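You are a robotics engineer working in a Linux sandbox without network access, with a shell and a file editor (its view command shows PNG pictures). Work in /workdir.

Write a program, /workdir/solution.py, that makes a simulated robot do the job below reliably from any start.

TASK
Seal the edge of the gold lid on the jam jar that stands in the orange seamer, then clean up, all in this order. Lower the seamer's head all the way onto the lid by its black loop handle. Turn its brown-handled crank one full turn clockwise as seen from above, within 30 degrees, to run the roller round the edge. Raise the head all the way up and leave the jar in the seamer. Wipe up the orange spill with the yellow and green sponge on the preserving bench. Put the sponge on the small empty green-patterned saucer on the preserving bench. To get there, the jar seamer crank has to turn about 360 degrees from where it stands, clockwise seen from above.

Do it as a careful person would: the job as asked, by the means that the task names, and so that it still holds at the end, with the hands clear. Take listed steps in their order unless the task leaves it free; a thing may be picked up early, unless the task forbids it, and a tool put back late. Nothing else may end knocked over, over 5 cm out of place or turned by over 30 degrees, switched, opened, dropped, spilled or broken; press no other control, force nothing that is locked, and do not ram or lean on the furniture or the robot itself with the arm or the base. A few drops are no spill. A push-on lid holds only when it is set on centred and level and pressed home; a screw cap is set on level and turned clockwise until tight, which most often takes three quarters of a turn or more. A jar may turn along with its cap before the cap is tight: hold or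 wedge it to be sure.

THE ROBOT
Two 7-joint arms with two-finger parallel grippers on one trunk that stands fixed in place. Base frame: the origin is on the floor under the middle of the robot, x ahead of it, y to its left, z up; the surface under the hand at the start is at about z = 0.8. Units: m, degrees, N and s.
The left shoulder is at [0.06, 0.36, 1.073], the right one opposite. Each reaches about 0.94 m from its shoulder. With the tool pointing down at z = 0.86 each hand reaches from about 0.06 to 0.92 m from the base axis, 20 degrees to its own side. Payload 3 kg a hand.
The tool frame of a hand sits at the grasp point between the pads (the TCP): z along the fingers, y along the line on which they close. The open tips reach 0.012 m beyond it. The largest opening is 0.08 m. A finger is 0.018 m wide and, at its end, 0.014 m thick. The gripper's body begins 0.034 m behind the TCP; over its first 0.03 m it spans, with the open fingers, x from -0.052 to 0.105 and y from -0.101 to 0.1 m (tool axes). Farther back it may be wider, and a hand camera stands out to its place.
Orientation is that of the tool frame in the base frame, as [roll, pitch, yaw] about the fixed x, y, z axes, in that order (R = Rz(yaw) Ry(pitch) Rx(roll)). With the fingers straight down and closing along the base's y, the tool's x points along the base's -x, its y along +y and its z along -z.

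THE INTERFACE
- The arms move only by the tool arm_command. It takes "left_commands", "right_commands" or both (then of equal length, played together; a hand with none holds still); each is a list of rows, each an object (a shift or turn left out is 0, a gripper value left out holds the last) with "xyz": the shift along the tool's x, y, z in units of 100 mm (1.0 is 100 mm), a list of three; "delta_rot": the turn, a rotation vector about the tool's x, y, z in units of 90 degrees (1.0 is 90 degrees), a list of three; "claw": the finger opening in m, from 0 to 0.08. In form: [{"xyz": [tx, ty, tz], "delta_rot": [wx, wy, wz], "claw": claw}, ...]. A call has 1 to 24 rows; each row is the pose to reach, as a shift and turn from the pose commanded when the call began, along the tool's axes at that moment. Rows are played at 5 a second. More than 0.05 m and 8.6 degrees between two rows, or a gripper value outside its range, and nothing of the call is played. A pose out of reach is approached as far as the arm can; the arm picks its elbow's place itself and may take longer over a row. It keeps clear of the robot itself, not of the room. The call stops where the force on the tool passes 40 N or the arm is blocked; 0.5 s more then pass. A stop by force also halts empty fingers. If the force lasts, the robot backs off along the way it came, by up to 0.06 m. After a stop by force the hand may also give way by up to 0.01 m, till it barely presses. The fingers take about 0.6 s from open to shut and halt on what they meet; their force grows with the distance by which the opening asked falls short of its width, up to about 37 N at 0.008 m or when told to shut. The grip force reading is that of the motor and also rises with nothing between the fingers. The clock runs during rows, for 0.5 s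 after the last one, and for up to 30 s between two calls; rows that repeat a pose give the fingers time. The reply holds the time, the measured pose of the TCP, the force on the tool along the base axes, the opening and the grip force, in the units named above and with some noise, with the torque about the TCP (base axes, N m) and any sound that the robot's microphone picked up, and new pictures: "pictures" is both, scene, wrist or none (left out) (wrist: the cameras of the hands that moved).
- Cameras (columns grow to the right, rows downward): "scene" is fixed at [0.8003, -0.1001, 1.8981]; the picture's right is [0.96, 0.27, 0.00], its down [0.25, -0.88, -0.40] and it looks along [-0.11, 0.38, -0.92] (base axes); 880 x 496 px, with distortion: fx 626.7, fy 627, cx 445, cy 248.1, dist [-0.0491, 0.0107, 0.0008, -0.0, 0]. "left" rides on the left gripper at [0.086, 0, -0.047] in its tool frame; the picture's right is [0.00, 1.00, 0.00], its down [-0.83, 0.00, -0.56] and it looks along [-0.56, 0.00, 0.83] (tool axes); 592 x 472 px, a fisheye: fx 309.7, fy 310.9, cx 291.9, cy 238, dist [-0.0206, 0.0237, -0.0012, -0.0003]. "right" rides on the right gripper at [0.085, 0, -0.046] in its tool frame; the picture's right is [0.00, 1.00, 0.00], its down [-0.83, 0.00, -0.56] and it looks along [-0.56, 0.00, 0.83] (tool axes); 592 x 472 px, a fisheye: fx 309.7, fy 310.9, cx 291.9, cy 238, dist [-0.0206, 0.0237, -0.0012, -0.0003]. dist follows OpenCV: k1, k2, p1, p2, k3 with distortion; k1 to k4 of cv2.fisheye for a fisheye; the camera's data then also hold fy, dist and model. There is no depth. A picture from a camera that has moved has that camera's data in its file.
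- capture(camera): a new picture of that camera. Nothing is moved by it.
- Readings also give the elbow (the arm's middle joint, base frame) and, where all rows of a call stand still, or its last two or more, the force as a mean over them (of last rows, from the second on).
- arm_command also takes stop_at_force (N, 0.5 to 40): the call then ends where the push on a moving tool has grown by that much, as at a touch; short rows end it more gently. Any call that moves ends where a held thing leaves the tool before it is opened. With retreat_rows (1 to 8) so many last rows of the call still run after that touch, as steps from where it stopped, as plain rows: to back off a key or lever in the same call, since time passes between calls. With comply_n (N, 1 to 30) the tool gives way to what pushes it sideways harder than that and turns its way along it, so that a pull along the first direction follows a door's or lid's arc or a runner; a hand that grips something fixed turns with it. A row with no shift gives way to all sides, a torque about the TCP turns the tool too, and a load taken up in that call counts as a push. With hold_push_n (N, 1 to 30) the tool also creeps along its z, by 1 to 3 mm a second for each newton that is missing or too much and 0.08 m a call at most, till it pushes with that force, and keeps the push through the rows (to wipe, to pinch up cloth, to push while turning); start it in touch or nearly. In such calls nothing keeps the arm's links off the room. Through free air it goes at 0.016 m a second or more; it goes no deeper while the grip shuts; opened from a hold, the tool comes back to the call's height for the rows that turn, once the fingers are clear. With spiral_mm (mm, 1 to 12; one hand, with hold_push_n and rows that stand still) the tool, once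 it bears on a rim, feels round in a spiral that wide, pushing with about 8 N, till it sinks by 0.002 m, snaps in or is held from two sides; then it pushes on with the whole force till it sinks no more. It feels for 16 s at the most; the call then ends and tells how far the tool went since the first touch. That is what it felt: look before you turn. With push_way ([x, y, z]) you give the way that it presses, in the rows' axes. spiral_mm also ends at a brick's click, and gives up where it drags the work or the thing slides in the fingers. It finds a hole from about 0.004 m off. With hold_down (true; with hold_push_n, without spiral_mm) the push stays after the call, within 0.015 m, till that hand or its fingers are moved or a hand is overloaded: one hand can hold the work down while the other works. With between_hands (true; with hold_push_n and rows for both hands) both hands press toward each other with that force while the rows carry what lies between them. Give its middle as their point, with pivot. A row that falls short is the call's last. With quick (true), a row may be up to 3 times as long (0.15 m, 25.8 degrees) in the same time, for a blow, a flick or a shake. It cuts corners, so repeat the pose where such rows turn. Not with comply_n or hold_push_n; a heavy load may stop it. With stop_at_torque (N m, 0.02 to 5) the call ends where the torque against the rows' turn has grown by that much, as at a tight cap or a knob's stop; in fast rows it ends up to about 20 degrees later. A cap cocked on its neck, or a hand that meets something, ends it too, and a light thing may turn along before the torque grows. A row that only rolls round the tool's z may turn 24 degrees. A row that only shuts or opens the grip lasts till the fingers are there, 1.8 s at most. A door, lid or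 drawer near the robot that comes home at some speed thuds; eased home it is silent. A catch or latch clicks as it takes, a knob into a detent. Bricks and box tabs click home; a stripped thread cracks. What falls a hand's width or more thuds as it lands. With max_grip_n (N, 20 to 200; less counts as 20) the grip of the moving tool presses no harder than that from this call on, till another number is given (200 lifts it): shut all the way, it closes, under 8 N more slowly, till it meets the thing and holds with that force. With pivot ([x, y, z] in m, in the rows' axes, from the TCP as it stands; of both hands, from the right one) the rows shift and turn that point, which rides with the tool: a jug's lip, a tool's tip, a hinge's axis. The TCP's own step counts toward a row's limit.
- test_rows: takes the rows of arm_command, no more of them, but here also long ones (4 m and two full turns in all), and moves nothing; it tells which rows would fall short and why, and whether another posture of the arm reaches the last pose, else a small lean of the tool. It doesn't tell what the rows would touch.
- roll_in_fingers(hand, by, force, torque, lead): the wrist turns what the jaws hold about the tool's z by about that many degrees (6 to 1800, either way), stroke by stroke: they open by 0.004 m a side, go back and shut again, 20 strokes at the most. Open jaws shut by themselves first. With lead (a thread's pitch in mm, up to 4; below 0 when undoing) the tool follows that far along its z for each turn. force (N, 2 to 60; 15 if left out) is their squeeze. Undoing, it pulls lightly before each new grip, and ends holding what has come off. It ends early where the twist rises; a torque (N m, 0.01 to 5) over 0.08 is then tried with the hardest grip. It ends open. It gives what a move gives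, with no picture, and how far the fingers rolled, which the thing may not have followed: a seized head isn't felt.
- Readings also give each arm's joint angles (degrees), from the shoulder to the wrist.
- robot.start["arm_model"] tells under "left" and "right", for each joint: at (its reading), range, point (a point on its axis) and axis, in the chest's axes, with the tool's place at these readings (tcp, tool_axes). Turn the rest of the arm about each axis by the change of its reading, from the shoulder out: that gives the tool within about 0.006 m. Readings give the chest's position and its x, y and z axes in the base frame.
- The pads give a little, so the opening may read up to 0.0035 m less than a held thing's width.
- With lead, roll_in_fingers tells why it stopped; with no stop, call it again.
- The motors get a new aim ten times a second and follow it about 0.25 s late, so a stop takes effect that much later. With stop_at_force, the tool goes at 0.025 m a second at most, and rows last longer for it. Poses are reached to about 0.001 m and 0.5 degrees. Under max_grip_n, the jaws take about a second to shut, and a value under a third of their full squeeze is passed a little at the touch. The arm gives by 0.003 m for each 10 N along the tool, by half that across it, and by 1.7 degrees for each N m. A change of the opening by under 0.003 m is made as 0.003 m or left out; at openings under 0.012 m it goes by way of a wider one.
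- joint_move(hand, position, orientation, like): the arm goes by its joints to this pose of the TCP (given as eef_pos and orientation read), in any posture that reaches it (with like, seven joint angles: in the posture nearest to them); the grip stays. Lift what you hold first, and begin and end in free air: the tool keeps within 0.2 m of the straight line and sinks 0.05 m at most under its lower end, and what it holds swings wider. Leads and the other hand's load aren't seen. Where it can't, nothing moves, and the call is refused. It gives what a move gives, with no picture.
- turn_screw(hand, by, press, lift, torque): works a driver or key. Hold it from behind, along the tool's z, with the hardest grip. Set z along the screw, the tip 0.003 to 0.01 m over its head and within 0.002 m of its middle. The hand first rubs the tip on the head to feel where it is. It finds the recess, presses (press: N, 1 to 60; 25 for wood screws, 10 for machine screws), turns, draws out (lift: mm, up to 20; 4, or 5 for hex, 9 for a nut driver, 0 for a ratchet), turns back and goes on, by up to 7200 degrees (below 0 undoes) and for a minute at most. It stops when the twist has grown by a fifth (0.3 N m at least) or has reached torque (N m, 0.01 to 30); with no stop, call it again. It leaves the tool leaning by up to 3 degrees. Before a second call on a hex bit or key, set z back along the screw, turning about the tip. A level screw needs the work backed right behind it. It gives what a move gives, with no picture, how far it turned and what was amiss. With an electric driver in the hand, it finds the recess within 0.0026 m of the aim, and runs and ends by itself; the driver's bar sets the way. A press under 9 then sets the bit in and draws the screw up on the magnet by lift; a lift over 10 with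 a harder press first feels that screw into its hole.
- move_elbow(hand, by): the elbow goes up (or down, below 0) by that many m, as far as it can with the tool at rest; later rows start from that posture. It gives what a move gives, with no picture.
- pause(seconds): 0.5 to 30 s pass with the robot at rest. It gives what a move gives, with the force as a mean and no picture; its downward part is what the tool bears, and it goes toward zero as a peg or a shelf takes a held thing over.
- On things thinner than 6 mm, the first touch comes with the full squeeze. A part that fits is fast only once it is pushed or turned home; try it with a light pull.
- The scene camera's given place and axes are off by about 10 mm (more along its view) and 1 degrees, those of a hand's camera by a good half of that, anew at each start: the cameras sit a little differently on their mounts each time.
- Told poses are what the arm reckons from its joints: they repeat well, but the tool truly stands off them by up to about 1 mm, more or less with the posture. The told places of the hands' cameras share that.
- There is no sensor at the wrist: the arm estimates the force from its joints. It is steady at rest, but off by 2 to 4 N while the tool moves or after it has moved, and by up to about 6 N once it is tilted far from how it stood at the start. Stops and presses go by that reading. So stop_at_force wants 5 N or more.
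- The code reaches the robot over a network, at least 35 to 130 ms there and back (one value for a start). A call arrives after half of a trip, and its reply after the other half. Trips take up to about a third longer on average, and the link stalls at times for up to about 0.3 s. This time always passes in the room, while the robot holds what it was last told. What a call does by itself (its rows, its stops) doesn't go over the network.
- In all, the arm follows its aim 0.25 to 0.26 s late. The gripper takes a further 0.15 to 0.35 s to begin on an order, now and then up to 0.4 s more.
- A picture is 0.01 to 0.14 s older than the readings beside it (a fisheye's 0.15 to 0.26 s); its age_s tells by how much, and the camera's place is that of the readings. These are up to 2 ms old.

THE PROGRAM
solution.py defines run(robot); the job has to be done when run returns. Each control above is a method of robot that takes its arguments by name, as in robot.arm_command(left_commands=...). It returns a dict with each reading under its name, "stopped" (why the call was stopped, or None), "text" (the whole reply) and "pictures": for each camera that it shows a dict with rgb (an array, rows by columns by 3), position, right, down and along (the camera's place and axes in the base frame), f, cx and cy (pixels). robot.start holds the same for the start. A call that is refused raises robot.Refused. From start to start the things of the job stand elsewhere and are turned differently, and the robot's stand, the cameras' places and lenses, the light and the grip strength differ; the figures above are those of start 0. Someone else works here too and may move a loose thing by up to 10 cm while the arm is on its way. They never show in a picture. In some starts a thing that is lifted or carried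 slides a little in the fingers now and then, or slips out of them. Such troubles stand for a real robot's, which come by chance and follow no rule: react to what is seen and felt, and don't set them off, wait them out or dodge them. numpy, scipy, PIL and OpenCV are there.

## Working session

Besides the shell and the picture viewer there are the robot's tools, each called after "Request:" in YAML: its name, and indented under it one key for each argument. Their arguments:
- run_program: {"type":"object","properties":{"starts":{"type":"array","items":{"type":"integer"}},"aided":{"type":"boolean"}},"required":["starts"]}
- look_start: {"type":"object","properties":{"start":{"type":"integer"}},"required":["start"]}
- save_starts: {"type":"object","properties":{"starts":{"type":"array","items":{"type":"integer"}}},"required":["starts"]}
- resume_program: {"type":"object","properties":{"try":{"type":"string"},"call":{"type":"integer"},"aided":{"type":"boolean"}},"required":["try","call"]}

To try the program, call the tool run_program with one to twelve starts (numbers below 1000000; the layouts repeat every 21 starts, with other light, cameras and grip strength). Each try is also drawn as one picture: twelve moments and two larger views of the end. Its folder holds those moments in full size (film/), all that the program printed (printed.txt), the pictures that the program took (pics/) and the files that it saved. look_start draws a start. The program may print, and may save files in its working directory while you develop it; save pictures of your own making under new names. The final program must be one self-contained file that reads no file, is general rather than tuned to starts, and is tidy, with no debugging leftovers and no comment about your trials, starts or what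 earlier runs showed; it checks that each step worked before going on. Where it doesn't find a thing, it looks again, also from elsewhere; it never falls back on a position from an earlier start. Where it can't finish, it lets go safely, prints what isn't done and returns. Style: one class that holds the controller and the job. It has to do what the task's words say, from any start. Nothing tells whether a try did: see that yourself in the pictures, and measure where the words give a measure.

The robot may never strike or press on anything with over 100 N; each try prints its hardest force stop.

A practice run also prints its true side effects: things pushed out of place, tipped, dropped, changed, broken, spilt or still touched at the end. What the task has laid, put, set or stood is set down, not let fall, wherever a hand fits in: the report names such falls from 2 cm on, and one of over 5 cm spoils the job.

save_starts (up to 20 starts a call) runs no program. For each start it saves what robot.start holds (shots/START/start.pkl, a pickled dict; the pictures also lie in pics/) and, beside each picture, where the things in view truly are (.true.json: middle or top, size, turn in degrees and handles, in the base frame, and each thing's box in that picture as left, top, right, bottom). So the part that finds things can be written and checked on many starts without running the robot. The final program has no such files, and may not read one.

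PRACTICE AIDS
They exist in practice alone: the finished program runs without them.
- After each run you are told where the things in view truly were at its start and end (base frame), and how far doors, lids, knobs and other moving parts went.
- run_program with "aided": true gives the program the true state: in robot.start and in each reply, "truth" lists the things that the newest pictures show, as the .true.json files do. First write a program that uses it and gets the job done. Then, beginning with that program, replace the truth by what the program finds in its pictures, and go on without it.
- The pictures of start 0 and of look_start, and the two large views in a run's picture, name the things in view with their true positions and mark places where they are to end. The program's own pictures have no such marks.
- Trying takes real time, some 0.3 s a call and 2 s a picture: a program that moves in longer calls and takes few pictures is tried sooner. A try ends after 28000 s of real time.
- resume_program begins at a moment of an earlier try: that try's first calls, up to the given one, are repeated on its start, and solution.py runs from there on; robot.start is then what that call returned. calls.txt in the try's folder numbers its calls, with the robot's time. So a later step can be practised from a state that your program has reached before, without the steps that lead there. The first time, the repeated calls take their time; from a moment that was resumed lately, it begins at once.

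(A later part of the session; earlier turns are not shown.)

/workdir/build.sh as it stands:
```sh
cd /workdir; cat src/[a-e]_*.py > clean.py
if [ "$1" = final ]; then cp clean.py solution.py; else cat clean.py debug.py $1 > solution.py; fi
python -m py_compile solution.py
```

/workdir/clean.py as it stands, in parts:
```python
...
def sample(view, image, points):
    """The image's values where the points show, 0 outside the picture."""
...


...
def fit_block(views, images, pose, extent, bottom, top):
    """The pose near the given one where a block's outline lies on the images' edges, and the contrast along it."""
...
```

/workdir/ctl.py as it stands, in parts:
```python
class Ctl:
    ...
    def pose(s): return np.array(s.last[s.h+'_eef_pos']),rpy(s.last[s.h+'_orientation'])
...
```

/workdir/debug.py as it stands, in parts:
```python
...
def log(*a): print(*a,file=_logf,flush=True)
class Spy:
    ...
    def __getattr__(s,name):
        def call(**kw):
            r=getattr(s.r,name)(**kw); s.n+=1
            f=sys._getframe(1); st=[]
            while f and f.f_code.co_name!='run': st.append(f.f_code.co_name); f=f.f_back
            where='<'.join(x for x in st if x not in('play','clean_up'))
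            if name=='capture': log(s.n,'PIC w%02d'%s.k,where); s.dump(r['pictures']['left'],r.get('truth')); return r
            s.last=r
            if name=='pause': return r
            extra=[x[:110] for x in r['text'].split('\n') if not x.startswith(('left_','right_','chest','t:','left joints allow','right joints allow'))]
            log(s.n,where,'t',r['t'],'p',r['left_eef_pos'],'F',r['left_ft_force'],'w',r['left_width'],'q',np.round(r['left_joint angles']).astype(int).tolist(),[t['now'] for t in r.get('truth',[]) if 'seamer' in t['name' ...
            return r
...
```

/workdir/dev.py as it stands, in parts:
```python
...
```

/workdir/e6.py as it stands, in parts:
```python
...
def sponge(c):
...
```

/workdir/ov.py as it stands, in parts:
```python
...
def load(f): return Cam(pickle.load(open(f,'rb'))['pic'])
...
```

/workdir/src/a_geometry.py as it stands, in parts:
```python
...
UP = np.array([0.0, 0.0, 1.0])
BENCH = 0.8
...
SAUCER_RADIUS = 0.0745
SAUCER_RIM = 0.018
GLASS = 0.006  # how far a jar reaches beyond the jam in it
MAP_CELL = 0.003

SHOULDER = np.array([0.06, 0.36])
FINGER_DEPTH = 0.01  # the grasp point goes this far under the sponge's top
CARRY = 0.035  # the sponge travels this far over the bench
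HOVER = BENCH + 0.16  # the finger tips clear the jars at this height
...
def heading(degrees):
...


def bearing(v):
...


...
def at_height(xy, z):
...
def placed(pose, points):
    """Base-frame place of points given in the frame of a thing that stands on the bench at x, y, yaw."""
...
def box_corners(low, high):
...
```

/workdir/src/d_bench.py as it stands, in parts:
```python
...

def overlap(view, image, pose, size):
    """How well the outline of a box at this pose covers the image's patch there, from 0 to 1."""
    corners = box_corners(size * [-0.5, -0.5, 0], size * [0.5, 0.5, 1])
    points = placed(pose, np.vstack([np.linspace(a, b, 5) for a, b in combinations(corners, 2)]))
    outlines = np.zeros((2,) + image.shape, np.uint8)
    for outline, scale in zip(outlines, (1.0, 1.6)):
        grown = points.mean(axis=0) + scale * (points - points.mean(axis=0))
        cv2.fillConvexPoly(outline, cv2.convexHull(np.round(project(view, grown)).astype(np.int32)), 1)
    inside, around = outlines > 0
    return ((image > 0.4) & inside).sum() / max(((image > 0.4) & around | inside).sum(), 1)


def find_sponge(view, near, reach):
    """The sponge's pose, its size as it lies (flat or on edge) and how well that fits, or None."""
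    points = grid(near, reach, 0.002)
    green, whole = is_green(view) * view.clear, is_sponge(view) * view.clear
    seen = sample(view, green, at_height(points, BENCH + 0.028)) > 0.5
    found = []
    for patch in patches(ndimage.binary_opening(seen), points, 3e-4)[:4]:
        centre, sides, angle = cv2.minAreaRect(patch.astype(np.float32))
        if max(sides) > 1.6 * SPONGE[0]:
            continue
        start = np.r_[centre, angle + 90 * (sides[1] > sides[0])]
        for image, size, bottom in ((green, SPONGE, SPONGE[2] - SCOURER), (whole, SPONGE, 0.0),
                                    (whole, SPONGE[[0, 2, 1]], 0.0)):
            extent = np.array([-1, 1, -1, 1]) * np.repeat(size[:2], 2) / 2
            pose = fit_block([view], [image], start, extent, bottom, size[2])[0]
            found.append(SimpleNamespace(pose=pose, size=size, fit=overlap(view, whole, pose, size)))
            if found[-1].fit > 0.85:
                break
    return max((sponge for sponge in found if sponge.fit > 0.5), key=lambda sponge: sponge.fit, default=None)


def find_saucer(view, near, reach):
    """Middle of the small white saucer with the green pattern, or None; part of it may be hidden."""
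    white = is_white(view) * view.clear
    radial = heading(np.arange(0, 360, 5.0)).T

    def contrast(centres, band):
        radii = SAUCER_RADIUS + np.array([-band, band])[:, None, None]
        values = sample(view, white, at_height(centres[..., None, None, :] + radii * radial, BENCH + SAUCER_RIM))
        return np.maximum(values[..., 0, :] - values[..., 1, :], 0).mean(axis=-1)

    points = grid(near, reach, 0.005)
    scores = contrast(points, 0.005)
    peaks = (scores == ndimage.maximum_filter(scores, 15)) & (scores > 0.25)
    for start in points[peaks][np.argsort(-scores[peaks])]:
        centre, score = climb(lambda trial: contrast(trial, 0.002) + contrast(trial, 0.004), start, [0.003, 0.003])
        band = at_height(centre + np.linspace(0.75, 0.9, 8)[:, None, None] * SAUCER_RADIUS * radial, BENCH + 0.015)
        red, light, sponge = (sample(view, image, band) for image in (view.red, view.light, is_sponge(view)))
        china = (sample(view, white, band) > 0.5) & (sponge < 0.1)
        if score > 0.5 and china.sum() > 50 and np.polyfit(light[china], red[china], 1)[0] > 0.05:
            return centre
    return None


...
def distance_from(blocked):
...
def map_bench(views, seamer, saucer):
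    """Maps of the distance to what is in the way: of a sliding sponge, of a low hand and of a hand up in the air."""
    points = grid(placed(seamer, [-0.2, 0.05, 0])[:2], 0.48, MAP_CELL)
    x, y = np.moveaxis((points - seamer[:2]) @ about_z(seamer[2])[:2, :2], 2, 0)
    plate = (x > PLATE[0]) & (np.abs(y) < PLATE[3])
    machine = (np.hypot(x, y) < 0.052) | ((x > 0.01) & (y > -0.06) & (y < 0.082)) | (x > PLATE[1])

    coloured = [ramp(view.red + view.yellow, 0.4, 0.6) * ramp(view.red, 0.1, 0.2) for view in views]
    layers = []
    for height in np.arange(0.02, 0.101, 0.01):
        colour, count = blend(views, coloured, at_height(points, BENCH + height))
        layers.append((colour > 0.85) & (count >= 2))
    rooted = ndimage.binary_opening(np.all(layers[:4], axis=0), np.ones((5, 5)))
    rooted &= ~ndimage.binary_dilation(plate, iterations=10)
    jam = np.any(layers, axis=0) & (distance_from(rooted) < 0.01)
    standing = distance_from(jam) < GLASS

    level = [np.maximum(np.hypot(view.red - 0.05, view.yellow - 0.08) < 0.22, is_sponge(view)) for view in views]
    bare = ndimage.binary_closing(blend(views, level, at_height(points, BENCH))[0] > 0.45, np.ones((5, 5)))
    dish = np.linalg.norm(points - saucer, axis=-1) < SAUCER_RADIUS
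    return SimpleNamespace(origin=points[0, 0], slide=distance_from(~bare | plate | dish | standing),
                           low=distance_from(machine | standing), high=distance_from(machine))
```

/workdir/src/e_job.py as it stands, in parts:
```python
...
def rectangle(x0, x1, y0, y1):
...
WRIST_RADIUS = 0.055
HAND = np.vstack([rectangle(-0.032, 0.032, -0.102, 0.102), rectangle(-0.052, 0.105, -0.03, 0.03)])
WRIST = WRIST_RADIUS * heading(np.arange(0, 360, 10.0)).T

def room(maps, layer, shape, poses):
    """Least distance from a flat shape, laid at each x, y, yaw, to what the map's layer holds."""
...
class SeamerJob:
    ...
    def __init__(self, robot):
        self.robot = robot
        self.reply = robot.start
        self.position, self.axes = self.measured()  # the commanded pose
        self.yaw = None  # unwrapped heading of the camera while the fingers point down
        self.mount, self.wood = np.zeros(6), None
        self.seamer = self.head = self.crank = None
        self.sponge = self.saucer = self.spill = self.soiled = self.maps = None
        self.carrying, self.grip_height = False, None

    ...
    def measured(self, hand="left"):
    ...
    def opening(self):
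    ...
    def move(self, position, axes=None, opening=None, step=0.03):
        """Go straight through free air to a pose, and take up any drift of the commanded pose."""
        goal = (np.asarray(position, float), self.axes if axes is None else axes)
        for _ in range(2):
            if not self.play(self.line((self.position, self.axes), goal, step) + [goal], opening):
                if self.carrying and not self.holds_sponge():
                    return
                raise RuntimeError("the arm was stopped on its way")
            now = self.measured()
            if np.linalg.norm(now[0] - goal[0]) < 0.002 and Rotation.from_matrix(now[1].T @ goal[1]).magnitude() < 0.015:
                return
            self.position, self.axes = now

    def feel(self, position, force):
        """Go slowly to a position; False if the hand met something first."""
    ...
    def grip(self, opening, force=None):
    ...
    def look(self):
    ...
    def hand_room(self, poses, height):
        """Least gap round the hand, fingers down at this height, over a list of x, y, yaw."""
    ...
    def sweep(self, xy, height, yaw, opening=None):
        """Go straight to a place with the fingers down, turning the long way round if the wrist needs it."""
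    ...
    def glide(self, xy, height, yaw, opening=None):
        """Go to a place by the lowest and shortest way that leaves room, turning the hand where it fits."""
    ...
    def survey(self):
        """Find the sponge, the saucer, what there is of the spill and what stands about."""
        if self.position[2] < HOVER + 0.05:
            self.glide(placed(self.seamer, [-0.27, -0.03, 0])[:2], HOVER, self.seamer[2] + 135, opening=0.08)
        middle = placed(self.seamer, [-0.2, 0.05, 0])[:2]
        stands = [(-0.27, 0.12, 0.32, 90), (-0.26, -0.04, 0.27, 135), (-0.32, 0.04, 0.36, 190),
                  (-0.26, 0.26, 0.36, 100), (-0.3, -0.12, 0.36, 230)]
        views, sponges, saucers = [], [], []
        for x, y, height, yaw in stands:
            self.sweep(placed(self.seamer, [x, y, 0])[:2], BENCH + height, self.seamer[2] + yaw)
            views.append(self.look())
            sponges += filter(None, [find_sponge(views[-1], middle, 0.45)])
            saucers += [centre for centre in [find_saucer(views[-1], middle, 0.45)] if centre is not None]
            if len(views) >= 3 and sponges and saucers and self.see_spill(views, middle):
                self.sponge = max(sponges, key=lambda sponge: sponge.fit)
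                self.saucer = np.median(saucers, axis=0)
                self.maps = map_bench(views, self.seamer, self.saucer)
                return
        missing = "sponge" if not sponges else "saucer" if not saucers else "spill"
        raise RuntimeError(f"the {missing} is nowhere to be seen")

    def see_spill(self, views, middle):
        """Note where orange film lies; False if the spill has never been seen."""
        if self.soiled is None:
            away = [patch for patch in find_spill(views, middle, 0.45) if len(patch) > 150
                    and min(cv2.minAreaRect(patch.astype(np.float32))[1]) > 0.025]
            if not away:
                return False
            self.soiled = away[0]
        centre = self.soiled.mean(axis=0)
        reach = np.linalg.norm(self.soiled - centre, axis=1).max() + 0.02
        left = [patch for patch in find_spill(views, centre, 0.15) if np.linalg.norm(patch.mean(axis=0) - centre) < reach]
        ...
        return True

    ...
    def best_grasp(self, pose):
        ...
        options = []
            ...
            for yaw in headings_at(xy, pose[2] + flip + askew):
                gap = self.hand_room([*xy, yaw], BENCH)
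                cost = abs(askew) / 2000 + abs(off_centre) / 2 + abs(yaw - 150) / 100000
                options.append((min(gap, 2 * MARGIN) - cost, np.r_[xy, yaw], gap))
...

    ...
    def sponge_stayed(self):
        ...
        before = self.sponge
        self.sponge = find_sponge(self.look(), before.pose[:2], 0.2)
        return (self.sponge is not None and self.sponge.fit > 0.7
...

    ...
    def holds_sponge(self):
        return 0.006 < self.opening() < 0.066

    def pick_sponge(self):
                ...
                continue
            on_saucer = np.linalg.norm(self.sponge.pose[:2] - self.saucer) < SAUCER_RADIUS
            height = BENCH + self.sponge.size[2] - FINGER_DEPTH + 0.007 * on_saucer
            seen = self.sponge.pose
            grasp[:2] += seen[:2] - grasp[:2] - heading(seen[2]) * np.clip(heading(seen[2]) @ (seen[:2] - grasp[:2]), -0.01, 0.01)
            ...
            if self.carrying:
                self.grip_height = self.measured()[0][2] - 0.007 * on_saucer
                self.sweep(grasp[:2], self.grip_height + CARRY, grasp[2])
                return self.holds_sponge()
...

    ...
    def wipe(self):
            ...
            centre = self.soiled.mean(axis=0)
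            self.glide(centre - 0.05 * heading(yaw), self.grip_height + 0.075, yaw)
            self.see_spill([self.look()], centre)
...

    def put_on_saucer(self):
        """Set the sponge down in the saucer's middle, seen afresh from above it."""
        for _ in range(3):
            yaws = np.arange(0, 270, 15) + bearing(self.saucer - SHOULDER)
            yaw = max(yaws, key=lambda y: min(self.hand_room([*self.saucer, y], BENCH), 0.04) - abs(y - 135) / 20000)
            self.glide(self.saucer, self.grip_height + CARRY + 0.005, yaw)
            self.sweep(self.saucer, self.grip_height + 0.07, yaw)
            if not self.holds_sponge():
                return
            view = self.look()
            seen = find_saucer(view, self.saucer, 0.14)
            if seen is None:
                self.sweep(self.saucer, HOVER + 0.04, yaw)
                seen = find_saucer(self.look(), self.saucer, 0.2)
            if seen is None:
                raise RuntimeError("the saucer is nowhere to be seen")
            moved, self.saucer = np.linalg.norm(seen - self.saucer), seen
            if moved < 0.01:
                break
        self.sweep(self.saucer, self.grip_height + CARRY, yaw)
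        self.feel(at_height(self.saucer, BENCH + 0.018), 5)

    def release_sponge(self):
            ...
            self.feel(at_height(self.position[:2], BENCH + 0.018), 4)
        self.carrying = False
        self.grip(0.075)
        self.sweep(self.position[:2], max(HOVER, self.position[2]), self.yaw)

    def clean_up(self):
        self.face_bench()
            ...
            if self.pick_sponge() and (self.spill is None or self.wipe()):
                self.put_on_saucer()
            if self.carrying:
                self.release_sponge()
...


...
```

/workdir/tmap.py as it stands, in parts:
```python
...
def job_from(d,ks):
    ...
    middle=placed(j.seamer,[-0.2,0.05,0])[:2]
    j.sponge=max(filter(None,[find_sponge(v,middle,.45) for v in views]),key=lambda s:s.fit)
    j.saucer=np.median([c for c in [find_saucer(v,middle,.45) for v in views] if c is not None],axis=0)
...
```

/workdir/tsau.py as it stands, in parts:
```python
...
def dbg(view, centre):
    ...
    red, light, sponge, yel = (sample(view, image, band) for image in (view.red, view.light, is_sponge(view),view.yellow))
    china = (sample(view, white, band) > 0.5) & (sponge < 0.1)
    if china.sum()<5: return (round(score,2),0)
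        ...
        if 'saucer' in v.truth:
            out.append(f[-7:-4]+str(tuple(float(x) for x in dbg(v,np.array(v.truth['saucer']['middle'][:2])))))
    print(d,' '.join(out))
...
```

```bash
cd /workdir && python - <<'EOF'
import pickle
w=pickle.load(open('runs/015_start5/w20.pkl','rb'))
for t in w['truth']: print(t)
EOF
```

```text
{'name': 'jar seamer head', 'centre': [0.89, 0.297, 1.067], 'handles': [[0.92, 0.365, 1.077]], 'moves': 'slides', 'axis': [0.0, 0.0, -1.0], 'now': 0.0, 'shut_open': [0.0, 0.106]}
{'name': 'jar seamer crank', 'centre': [0.797, 0.281, 1.139], 'handles': [[0.775, 0.287, 1.169]], 'moves': 'turns', 'axis': [0.0, 0.0, -1.0], 'pivot': [0.86, 0.29, 1.092], 'now': 358.3, 'shut_open': [0.0, 360.0]}
{'name': 'sponge', 'centre': [0.603, 0.058, 0.822], 'corners': [[0.591, 0.111, 0.833], [0.55, 0.067, 0.832], [0.616, 0.005, 0.811], [0.657, 0.049, 0.812]], 'top_z': 0.84}
{'name': 'saucer', 'centre': [0.6, 0.06, 0.809], 'size': [0.15, 0.143, 0.019], 'yaw': 0.0, 'tilt': 0, 'foot_top_z': [0.8, 0.819]}
{'name': 'open apricot jam jar', 'centre': [0.58, 0.44, 0.853], 'size': [0.088, 0.088, 0.107], 'yaw': -90.0, 'tilt': 0, 'foot_top_z': [0.8, 0.907]}
{'name': 'canning lid', 'centre': [0.86, 0.29, 0.93], 'size': [0.086, 0.084, 0.007], 'yaw': 0.0, 'tilt': 0, 'foot_top_z': [0.927, 0.934]}
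{'name': 'open apricot jam jar', 'centre': [0.86, 0.29, 0.873], 'size': [0.088, 0.088, 0.107], 'yaw': 0.0, 'tilt': 0, 'foot_top_z': [0.82, 0.927]}
{'name': 'fruit dryer dial', 'centre': [0.671, -0.35, 1.078], 'handles': [[0.664, -0.35, 1.078]], 'moves': 'turns', 'axis': [1.0, 0.0, 0.0], 'pivot': [0.68, -0.35, 1.078], 'now': 0.0, 'shut_open': [0.0, 180.0]}
{'name': 'canning lid', 'centre': [0.8, 0.03, 0.803], 'size': [0.086, 0.084, 0.007], 'yaw': 0.0, 'tilt': 0, 'foot_top_z': [0.8, 0.807]}
{'name': 'canning lid', 'centre': [0.55, -0.08, 0.803], 'size': [0.086, 0.084, 0.007], 'yaw': -90.0, 'tilt': 0, 'foot_top_z': [0.8, 0.807]}
{'name': 'tomato press crank', 'centre': [0.86, 0.584, 0.963], 'handles': [[0.86, 0.568, 0.949]], 'moves': 'turns', 'axis': [0.0, 1.0, 0.0], 'pivot': [0.86, 0.645, 1.044], 'now': -0.0, 'shut_open': [0.0, 360.0]}
{'name': 'open apricot jam jar', 'centre': [0.9, 0.02, 0.853], 'size': [0.088, 0.088, 0.107], 'yaw': 0.0, 'tilt': 0, 'foot_top_z': [0.8, 0.907]}
```

```bash
cd /workdir && sed -i "s/\['middle'\]/['centre']/" tsau.py && python tsau.py
```

```text
runs/013_start2 w12(1.62, 576.0, 0.212) w13(1.91, 575.0, 0.311) w14(1.92, 576.0, 0.298) w15(0.69, 195.0, 0.327) w16(0.0, 0.0) w17(0.78, 392.0, 0.178) w18(1.12, 313.0, 0.304) w19(1.27, 366.0, -0.019) w20(1.5, 410.0, 0.129) w21(1.56, 416.0, 0.066)
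runs/015_start1 w12(1.76, 576.0, 0.177) w13(1.92, 576.0, 0.256) w14(1.91, 576.0, 0.233) w15(0.0, 0.0) w16(0.97, 294.0, 0.196) w17(0.0, 0.0) w18(0.06, 0.0) w19(1.23, 338.0, 0.256) w20(1.39, 379.0, -0.023) w21(1.54, 415.0, 0.047) w22(1.48, 389.0, 0.047) w23(1.22, 342.0, -0.042) w24(1.83, 437.0, 0.106)
runs/015_start13 w12(1.68, 576.0, 0.208) w13(1.9, 576.0, 0.32) w14(1.85, 576.0, 0.301) w15(0.0, 0.0) w16(1.18, 372.0, 0.226) w17(0.32, 30.0, 0.26) w18(0.25, 26.0, 0.347) w19(1.29, 358.0, 0.276) w20(1.41, 411.0, 0.058) w21(1.52, 422.0, 0.163) w22(1.57, 432.0, 0.138)
runs/015_start18 w12(1.49, 576.0, 0.278) w13(1.62, 576.0, 0.385) w14(1.68, 576.0, 0.361) w15(1.07, 576.0, 0.283) w16(0.0, 0.0) w17(0.0, 0.0) w18(0.54, 151.0, 0.537) w19(0.88, 332.0, 0.341) w20(1.34, 369.0, 0.068) w21(1.49, 418.0, 0.187) w22(1.59, 436.0, 0.148)
runs/015_start20 w12(1.64, 576.0, 0.174) w13(1.89, 576.0, 0.283) w14(1.86, 576.0, 0.265) w15(0.09, 19.0, -0.119) w16(0.55, 170.0, -0.016) w17(0.0, 0.0) w18(1.64, 576.0, 0.178) w19(1.91, 576.0, 0.278) w20(1.86, 576.0, 0.265) w21(1.48, 576.0, 0.141) w22(0.68, 249.0, -0.004) w23(1.25, 556.0, 0.227) w24(1.1, 285.0, 0.251) w25(1.45, 411.0, 0.013) w26(1.59, 431.0, 0.086) w27(1.58, 444.0, 0.035)
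runs/015_start4 w12(1.65, 576.0, 0.22) w13(1.91, 576.0, 0.277) w14(1.9, 576.0, 0.255) w15(0.36, 252.0, 0.091) w16(0.44, 146.0, 0.048) w17(0.0, 0.0) w18(0.56, 107.0, 0.188) w19(0.99, 251.0, 0.324) w20(1.59, 383.0, 0.007) w21(1.89, 406.0, 0.065) w22(1.87, 387.0, 0.05)
runs/015_start5 w12(1.73, 576.0, 0.196) w13(1.93, 576.0, 0.297) w14(1.93, 576.0, 0.274) w15(0.0, 0.0) w16(0.0, 0.0) w17(0.0, 0.0) w18(1.07, 294.0, 0.297) w19(1.5, 416.0, -0.016) w20(1.64, 429.0, 0.049) w21(1.57, 411.0, 0.034) w22(1.35, 354.0, -0.052) w23(1.95, 465.0, 0.1)
dict_keys(['jar seamer head', 'jar seamer crank', 'sponge', 'saucer', 'fruit dryer dial', 'canning lid', 'open apricot jam jar'])
```

```bash
cd /workdir && python - <<'EOF'
s=open('tsau.py').read()
s=s.replace("    china = ","    red, light = (x - ndimage.median_filter(x, (1, 5), mode='wrap') for x in (red, light))\n    china = ")
s=s.replace("(sponge < 0.1)","~ndimage.maximum_filter(sponge > 0.1, (3,5), mode='wrap')")
open('tsau.py','w').write(s)
EOF
python tsau.py
```

```text
runs/013_start2 w12(1.62, 576.0, 0.253) w13(1.91, 575.0, 0.383) w14(1.92, 576.0, 0.338) w15(0.69, 195.0, 0.399) w16(0.0, 0.0) w17(0.78, 330.0, 0.495) w18(1.12, 81.0, 0.445) w19(1.27, 336.0, 0.175) w20(1.5, 388.0, 0.299) w21(1.56, 394.0, 0.257)
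runs/015_start1 w12(1.76, 576.0, 0.232) w13(1.92, 576.0, 0.309) w14(1.91, 576.0, 0.272) w15(0.0, 0.0) w16(0.97, 294.0, 0.252) w17(0.0, 0.0) w18(0.06, 0.0) w19(1.23, 163.0, 0.303) w20(1.39, 358.0, 0.163) w21(1.54, 396.0, 0.244) w22(1.48, 370.0, 0.237) w23(1.22, 314.0, 0.147) w24(1.83, 407.0, 0.285)
runs/015_start13 w12(1.68, 576.0, 0.252) w13(1.9, 576.0, 0.344) w14(1.85, 576.0, 0.332) w15(0.0, 0.0) w16(1.18, 372.0, 0.218) w17(0.32, 30.0, 0.139) w18(0.25, 19.0, 0.191) w19(1.29, 268.0, 0.33) w20(1.41, 386.0, 0.194) w21(1.52, 402.0, 0.289) w22(1.57, 411.0, 0.254)
runs/015_start18 w12(1.49, 576.0, 0.372) w13(1.62, 576.0, 0.448) w14(1.68, 576.0, 0.408) w15(1.07, 576.0, 0.41) w16(0.0, 0.0) w17(0.0, 0.0) w18(0.54, 133.0, 0.529) w19(0.88, 229.0, 0.385) w20(1.34, 301.0, 0.259) w21(1.49, 387.0, 0.357) w22(1.59, 406.0, 0.332)
runs/015_start20 w12(1.64, 576.0, 0.244) w13(1.89, 576.0, 0.336) w14(1.86, 576.0, 0.297) w15(0.09, 19.0, -0.017) w16(0.55, 170.0, 0.155) w17(0.0, 0.0) w18(1.64, 576.0, 0.252) w19(1.91, 576.0, 0.333) w20(1.86, 576.0, 0.295) w21(1.48, 576.0, 0.34) w22(0.68, 249.0, 0.232) w23(1.25, 457.0, 0.287) w24(1.1, 170.0, 0.288) w25(1.45, 385.0, 0.166) w26(1.59, 407.0, 0.249) w27(1.58, 417.0, 0.228)
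runs/015_start4 w12(1.65, 576.0, 0.267) w13(1.91, 576.0, 0.339) w14(1.9, 576.0, 0.307) w15(0.36, 252.0, 0.178) w16(0.44, 146.0, 0.127) w17(0.0, 0.0) w18(0.56, 53.0, 0.433) w19(0.99, 151.0, 0.37) w20(1.59, 313.0, 0.185) w21(1.89, 321.0, 0.258) w22(1.87, 297.0, 0.22)
runs/015_start5 w12(1.73, 576.0, 0.259) w13(1.93, 576.0, 0.323) w14(1.93, 576.0, 0.296) w15(0.0, 0.0) w16(0.0, 0.0) w17(0.0, 0.0) w18(1.07, 155.0, 0.34) w19(1.5, 378.0, 0.163) w20(1.64, 397.0, 0.249) w21(1.57, 386.0, 0.242) w22(1.35, 292.0, 0.092) w23(1.95, 392.0, 0.275)
dict_keys(['jar seamer head', 'jar seamer crank', 'sponge', 'saucer', 'fruit dryer dial', 'canning lid', 'open apricot jam jar'])
```

```bash
cd /workdir && python - <<'EOF'
p='src/d_bench.py'
s=open(p).read()
old=s[s.index("        red, light, sponge = (sample(view, image, band)"):s.index("            return centre\n    return None")]
new='''        red, light = (sample(view, image, band) for image in (view.red, view.light))
        red, light = (tone - ndimage.median_filter(tone, (1, 5), mode="wrap") for tone in (red, light))
        china = ndimage.minimum_filter(ndimage.median_filter(sample(view, white, band), (1, 5), mode="wrap"), (1, 3)) > 0.5
        if score > 0.5 and china.sum() > 50 and np.polyfit(light[china], red[china], 1)[0] > 0.05:
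'''
s=s.replace(old,new)
open(p,'w').write(s)
s=open('tsau.py').read()
import re
s=re.sub(r"    china = .*\n",'    china = ndimage.minimum_filter(ndimage.median_filter(sample(view, white, band), (1, 5), mode="wrap"), (1, 3)) > 0.5\n',s)
open('tsau.py','w').write(s)
EOF
python tsau.py
```

```text
runs/013_start2 w12(1.62, 576.0, 0.253) w13(1.91, 576.0, 0.379) w14(1.92, 576.0, 0.338) w15(0.69, 179.0, 0.405) w16(0.0, 0.0) w17(0.78, 380.0, 0.445) w18(1.12, 328.0, 0.596) w19(1.27, 351.0, 0.176) w20(1.5, 396.0, 0.301) w21(1.56, 404.0, 0.256)
runs/015_start1 w12(1.76, 576.0, 0.232) w13(1.92, 576.0, 0.309) w14(1.91, 576.0, 0.272) w15(0.0, 0.0) w16(0.97, 278.0, 0.286) w17(0.0, 0.0) w18(0.06, 0.0) w19(1.23, 341.0, 0.553) w20(1.39, 363.0, 0.162) w21(1.54, 404.0, 0.243) w22(1.48, 375.0, 0.241) w23(1.22, 319.0, 0.151) w24(1.83, 434.0, 0.279)
runs/015_start13 w12(1.68, 576.0, 0.252) w13(1.9, 576.0, 0.344) w14(1.85, 576.0, 0.332) w15(0.0, 0.0) w16(1.18, 356.0, 0.24) w17(0.32, 22.0, 0.255) w18(0.25, 15.0, 0.429) w19(1.29, 348.0, 0.365) w20(1.41, 401.0, 0.193) w21(1.52, 407.0, 0.288) w22(1.57, 418.0, 0.254)
runs/015_start18 w12(1.49, 576.0, 0.372) w13(1.62, 576.0, 0.448) w14(1.68, 576.0, 0.408) w15(1.07, 576.0, 0.41) w16(0.0, 0.0) w17(0.0, 0.0) w18(0.54, 135.0, 0.525) w19(0.88, 323.0, 0.477) w20(1.34, 356.0, 0.267) w21(1.49, 409.0, 0.345) w22(1.59, 424.0, 0.331)
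runs/015_start20 w12(1.64, 576.0, 0.244) w13(1.89, 576.0, 0.336) w14(1.86, 576.0, 0.297) w15(0.09, 13.0, 0.064) w16(0.55, 162.0, 0.153) w17(0.0, 0.0) w18(1.64, 576.0, 0.252) w19(1.91, 576.0, 0.333) w20(1.86, 576.0, 0.295) w21(1.48, 576.0, 0.34) w22(0.68, 233.0, 0.206) w23(1.25, 562.0, 0.28) w24(1.1, 278.0, 0.404) w25(1.45, 399.0, 0.165) w26(1.59, 417.0, 0.247) w27(1.58, 432.0, 0.231)
runs/015_start4 w12(1.65, 576.0, 0.267) w13(1.91, 576.0, 0.339) w14(1.9, 576.0, 0.307) w15(0.36, 236.0, 0.187) w16(0.44, 130.0, 0.128) w17(0.0, 0.0) w18(0.56, 94.0, 0.38) w19(0.99, 243.0, 0.556) w20(1.59, 365.0, 0.179) w21(1.89, 389.0, 0.252) w22(1.87, 361.0, 0.232)
runs/015_start5 w12(1.73, 576.0, 0.259) w13(1.93, 576.0, 0.323) w14(1.93, 576.0, 0.296) w15(0.0, 0.0) w16(0.0, 0.0) w17(0.0, 0.0) w18(1.07, 290.0, 0.438) w19(1.5, 404.0, 0.158) w20(1.64, 419.0, 0.241) w21(1.57, 410.0, 0.238) w22(1.35, 328.0, 0.115) w23(1.95, 470.0, 0.271)
dict_keys(['jar seamer head', 'jar seamer crank', 'sponge', 'saucer', 'fruit dryer dial', 'canning lid', 'open apricot jam jar'])
```

```bash
cd /workdir && python - <<'EOF'
p='src/a_geometry.py'
s=open(p).read()
s=s.replace("SAUCER_RIM = 0.018\n","SAUCER_RIM = 0.018\nSAUCER_FLOOR = 0.007\n")
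s=s.replace("CARRY = 0.035  # the sponge travels this far over the bench","CARRY = 0.04  # the sponge travels this far over the bench")
open(p,'w').write(s)

p='src/d_bench.py'
s=open(p).read()
s=s.replace('''def overlap(view, image, pose, size):
    """How well the outline of a box at this pose covers the image's patch there, from 0 to 1."""
    corners = box_corners(size * [-0.5, -0.5, 0], size * [0.5, 0.5, 1])
''','''def overlap(view, image, pose, size, base):
    """How well the outline of a box at this pose covers the image's patch there, from 0 to 1."""
    corners = box_corners(size * [-0.5, -0.5, 0], size * [0.5, 0.5, 1]) + base * UP
''')
s=s.replace('''def find_sponge(view, near, reach):
    """The sponge's pose, its size as it lies (flat or on edge) and how well that fits, or None."""''','''def find_sponge(view, near, reach, saucer):
    """The sponge's pose, its size as it lies (flat or on edge), its base and how well that fits, or None."""''')
s=s.replace('''        start = np.r_[centre, angle + 90 * (sides[1] > sides[0])]
''','''        start = np.r_[centre, angle + 90 * (sides[1] > sides[0])]
        base = SAUCER_FLOOR * (np.linalg.norm(start[:2] - saucer) < SAUCER_RADIUS)
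''')
s=s.replace('''            pose = fit_block([view], [image], start, extent, bottom, size[2])[0]
            found.append(SimpleNamespace(pose=pose, size=size, fit=overlap(view, whole, pose, size)))''','''            pose = fit_block([view], [image], start, extent, base + bottom, base + size[2])[0]
            found.append(SimpleNamespace(pose=pose, size=size, base=base, fit=overlap(view, whole, pose, size, base)))''')
s=s.replace('''    """Maps of the distance to what is in the way: of a sliding sponge, of a low hand and of a hand up in the air."""''','''    """Maps of the distance to what is in the way of a sliding sponge, the finger tips, a low hand and a high one."""''')
s=s.replace('''slide=distance_from(~bare | plate | dish | standing),
                           low=''','''slide=distance_from(~bare | plate | dish | standing),
                           tips=distance_from(plate), low=''')
open(p,'w').write(s)

p='src/e_job.py'
s=open(p).read()
s=s.replace('''WRIST = WRIST_RADIUS''','''FINGERS = np.vstack([rectangle(-0.009, 0.009, 0.04, 0.054), rectangle(-0.009, 0.009, -0.054, -0.04)])
WRIST = WRIST_RADIUS''')
s=s.replace('''                gap = self.hand_room([*xy, yaw], BENCH)
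                cost''','''                gap = min(self.hand_room([*xy, yaw], BENCH), room(self.maps, self.maps.tips, FINGERS, [*xy, yaw]) + 0.008)
                cost''')
# survey
old=s[s.index("        views, sponges, saucers = [], [], []"):s.index("    def see_spill")]
new='''        views, saucers = [], []
        for x, y, height, yaw in stands:
            self.sweep(placed(self.seamer, [x, y, 0])[:2], BENCH + height, self.seamer[2] + yaw)
            views.append(self.look())
            saucers += [centre for centre in [find_saucer(views[-1], middle, 0.45)] if centre is not None]
            missing = "saucer"
            if len(views) < 3 or not saucers:
                continue
            self.saucer = saucers[-1]
            sponges = filter(None, (find_sponge(view, middle, 0.45, self.saucer) for view in views))
            self.sponge = max(sponges, key=lambda sponge: sponge.fit, default=None)
            missing = "sponge" if self.sponge is None else "spill"
            if self.sponge is not None and self.see_spill(views, middle):
                self.maps = map_bench(views, self.seamer, self.saucer)
                return
        raise RuntimeError(f"the {missing} is nowhere to be seen")

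'''
s=s.replace(old,new)
s=s.replace("find_sponge(self.look(), before.pose[:2], 0.2)","find_sponge(self.look(), before.pose[:2], 0.2, self.saucer)")
s=s.replace("return 0.006 < self.opening() < 0.066","return 0.012 < self.opening() < 0.066")
s=s.replace('''            on_saucer = np.linalg.norm(self.sponge.pose[:2] - self.saucer) < SAUCER_RADIUS
            height = BENCH + self.sponge.size[2] - FINGER_DEPTH + 0.007 * on_saucer
''','''            height = BENCH + self.sponge.base + self.sponge.size[2] - FINGER_DEPTH
''')
s=s.replace('''self.measured()[0][2] - 0.007 * on_saucer
''','''self.measured()[0][2] - self.sponge.base
                self.lead = (self.sponge.pose[:2] - self.position[:2]) @ heading(grasp[2])
''')
s=s.replace("self.carrying, self.grip_height = False, None","self.carrying = False\n        self.grip_height = self.lead = None  # of the hand on the resting sponge; of its middle before the hand")
s=s.replace("self.glide(centre - 0.05 * heading(yaw), self.grip_height + 0.075, yaw)","self.glide(centre - 0.062 * heading(yaw), self.grip_height + CARRY, yaw)")
old=s[s.index("    def put_on_saucer"):s.index("    def clean_up")]
new='''    def put_on_saucer(self):
        """Bring the sponge over the saucer's middle, seen afresh from there; False if the saucer is gone."""
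        for _ in range(3):
            yaws = np.arange(0, 270, 15) + bearing(self.saucer - SHOULDER)
            yaw = max(yaws, key=lambda y: min(self.hand_room([*self.saucer, y], BENCH), 0.04) - abs(y - 135) / 20000)
            self.glide(self.saucer - self.lead * heading(yaw), self.grip_height + CARRY, yaw)
            seen = find_saucer(self.look(), self.saucer, 0.14)
            if seen is None or not self.holds_sponge():
                return False
            moved, self.saucer = np.linalg.norm(seen - self.saucer), seen
            if moved < 0.004:
                break
        return True

    def release_sponge(self):
        if self.opening() > 0.002:
            self.feel(at_height(self.position[:2], BENCH + 0.018), 5)
        self.carrying = False
        self.grip(0.075)
        self.sweep(self.position[:2], max(HOVER, self.position[2]), self.yaw)

'''
s=s.replace(old,new)
s=s.replace('''                self.put_on_saucer()
''','''                if not self.put_on_saucer() and self.holds_sponge():
                    self.glide(self.soiled.mean(axis=0), self.grip_height + CARRY, self.yaw)
''')
s=s.replace('''        goal = (np.asarray(position, float), self.axes if axes is None else axes)
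''','''        goal = (np.asarray(position, float), self.axes if axes is None else axes)
''')
open(p,'w').write(s)
s=open('debug.py').read()
s=s.replace("'q',np.round","'e',np.round(r['left_elbow'],2).tolist(),'q',np.round")
s=s.replace("""if name=='capture': log(s.n,'PIC w%02d'%s.k,where);""","""if name=='capture': log(s.n,'PIC w%02d'%s.k,where,[(t['name'][:3],t['centre']) for t in r.get('truth') or [] if t['name'] in('sponge','saucer')]);""")
open('debug.py','w').write(s)
EOF
sed -i 's/find_sponge(v,middle,.45)/find_sponge(v,middle,.45,np.zeros(2))/' tmap.py; sh build.sh
```

```text
(no output)
```

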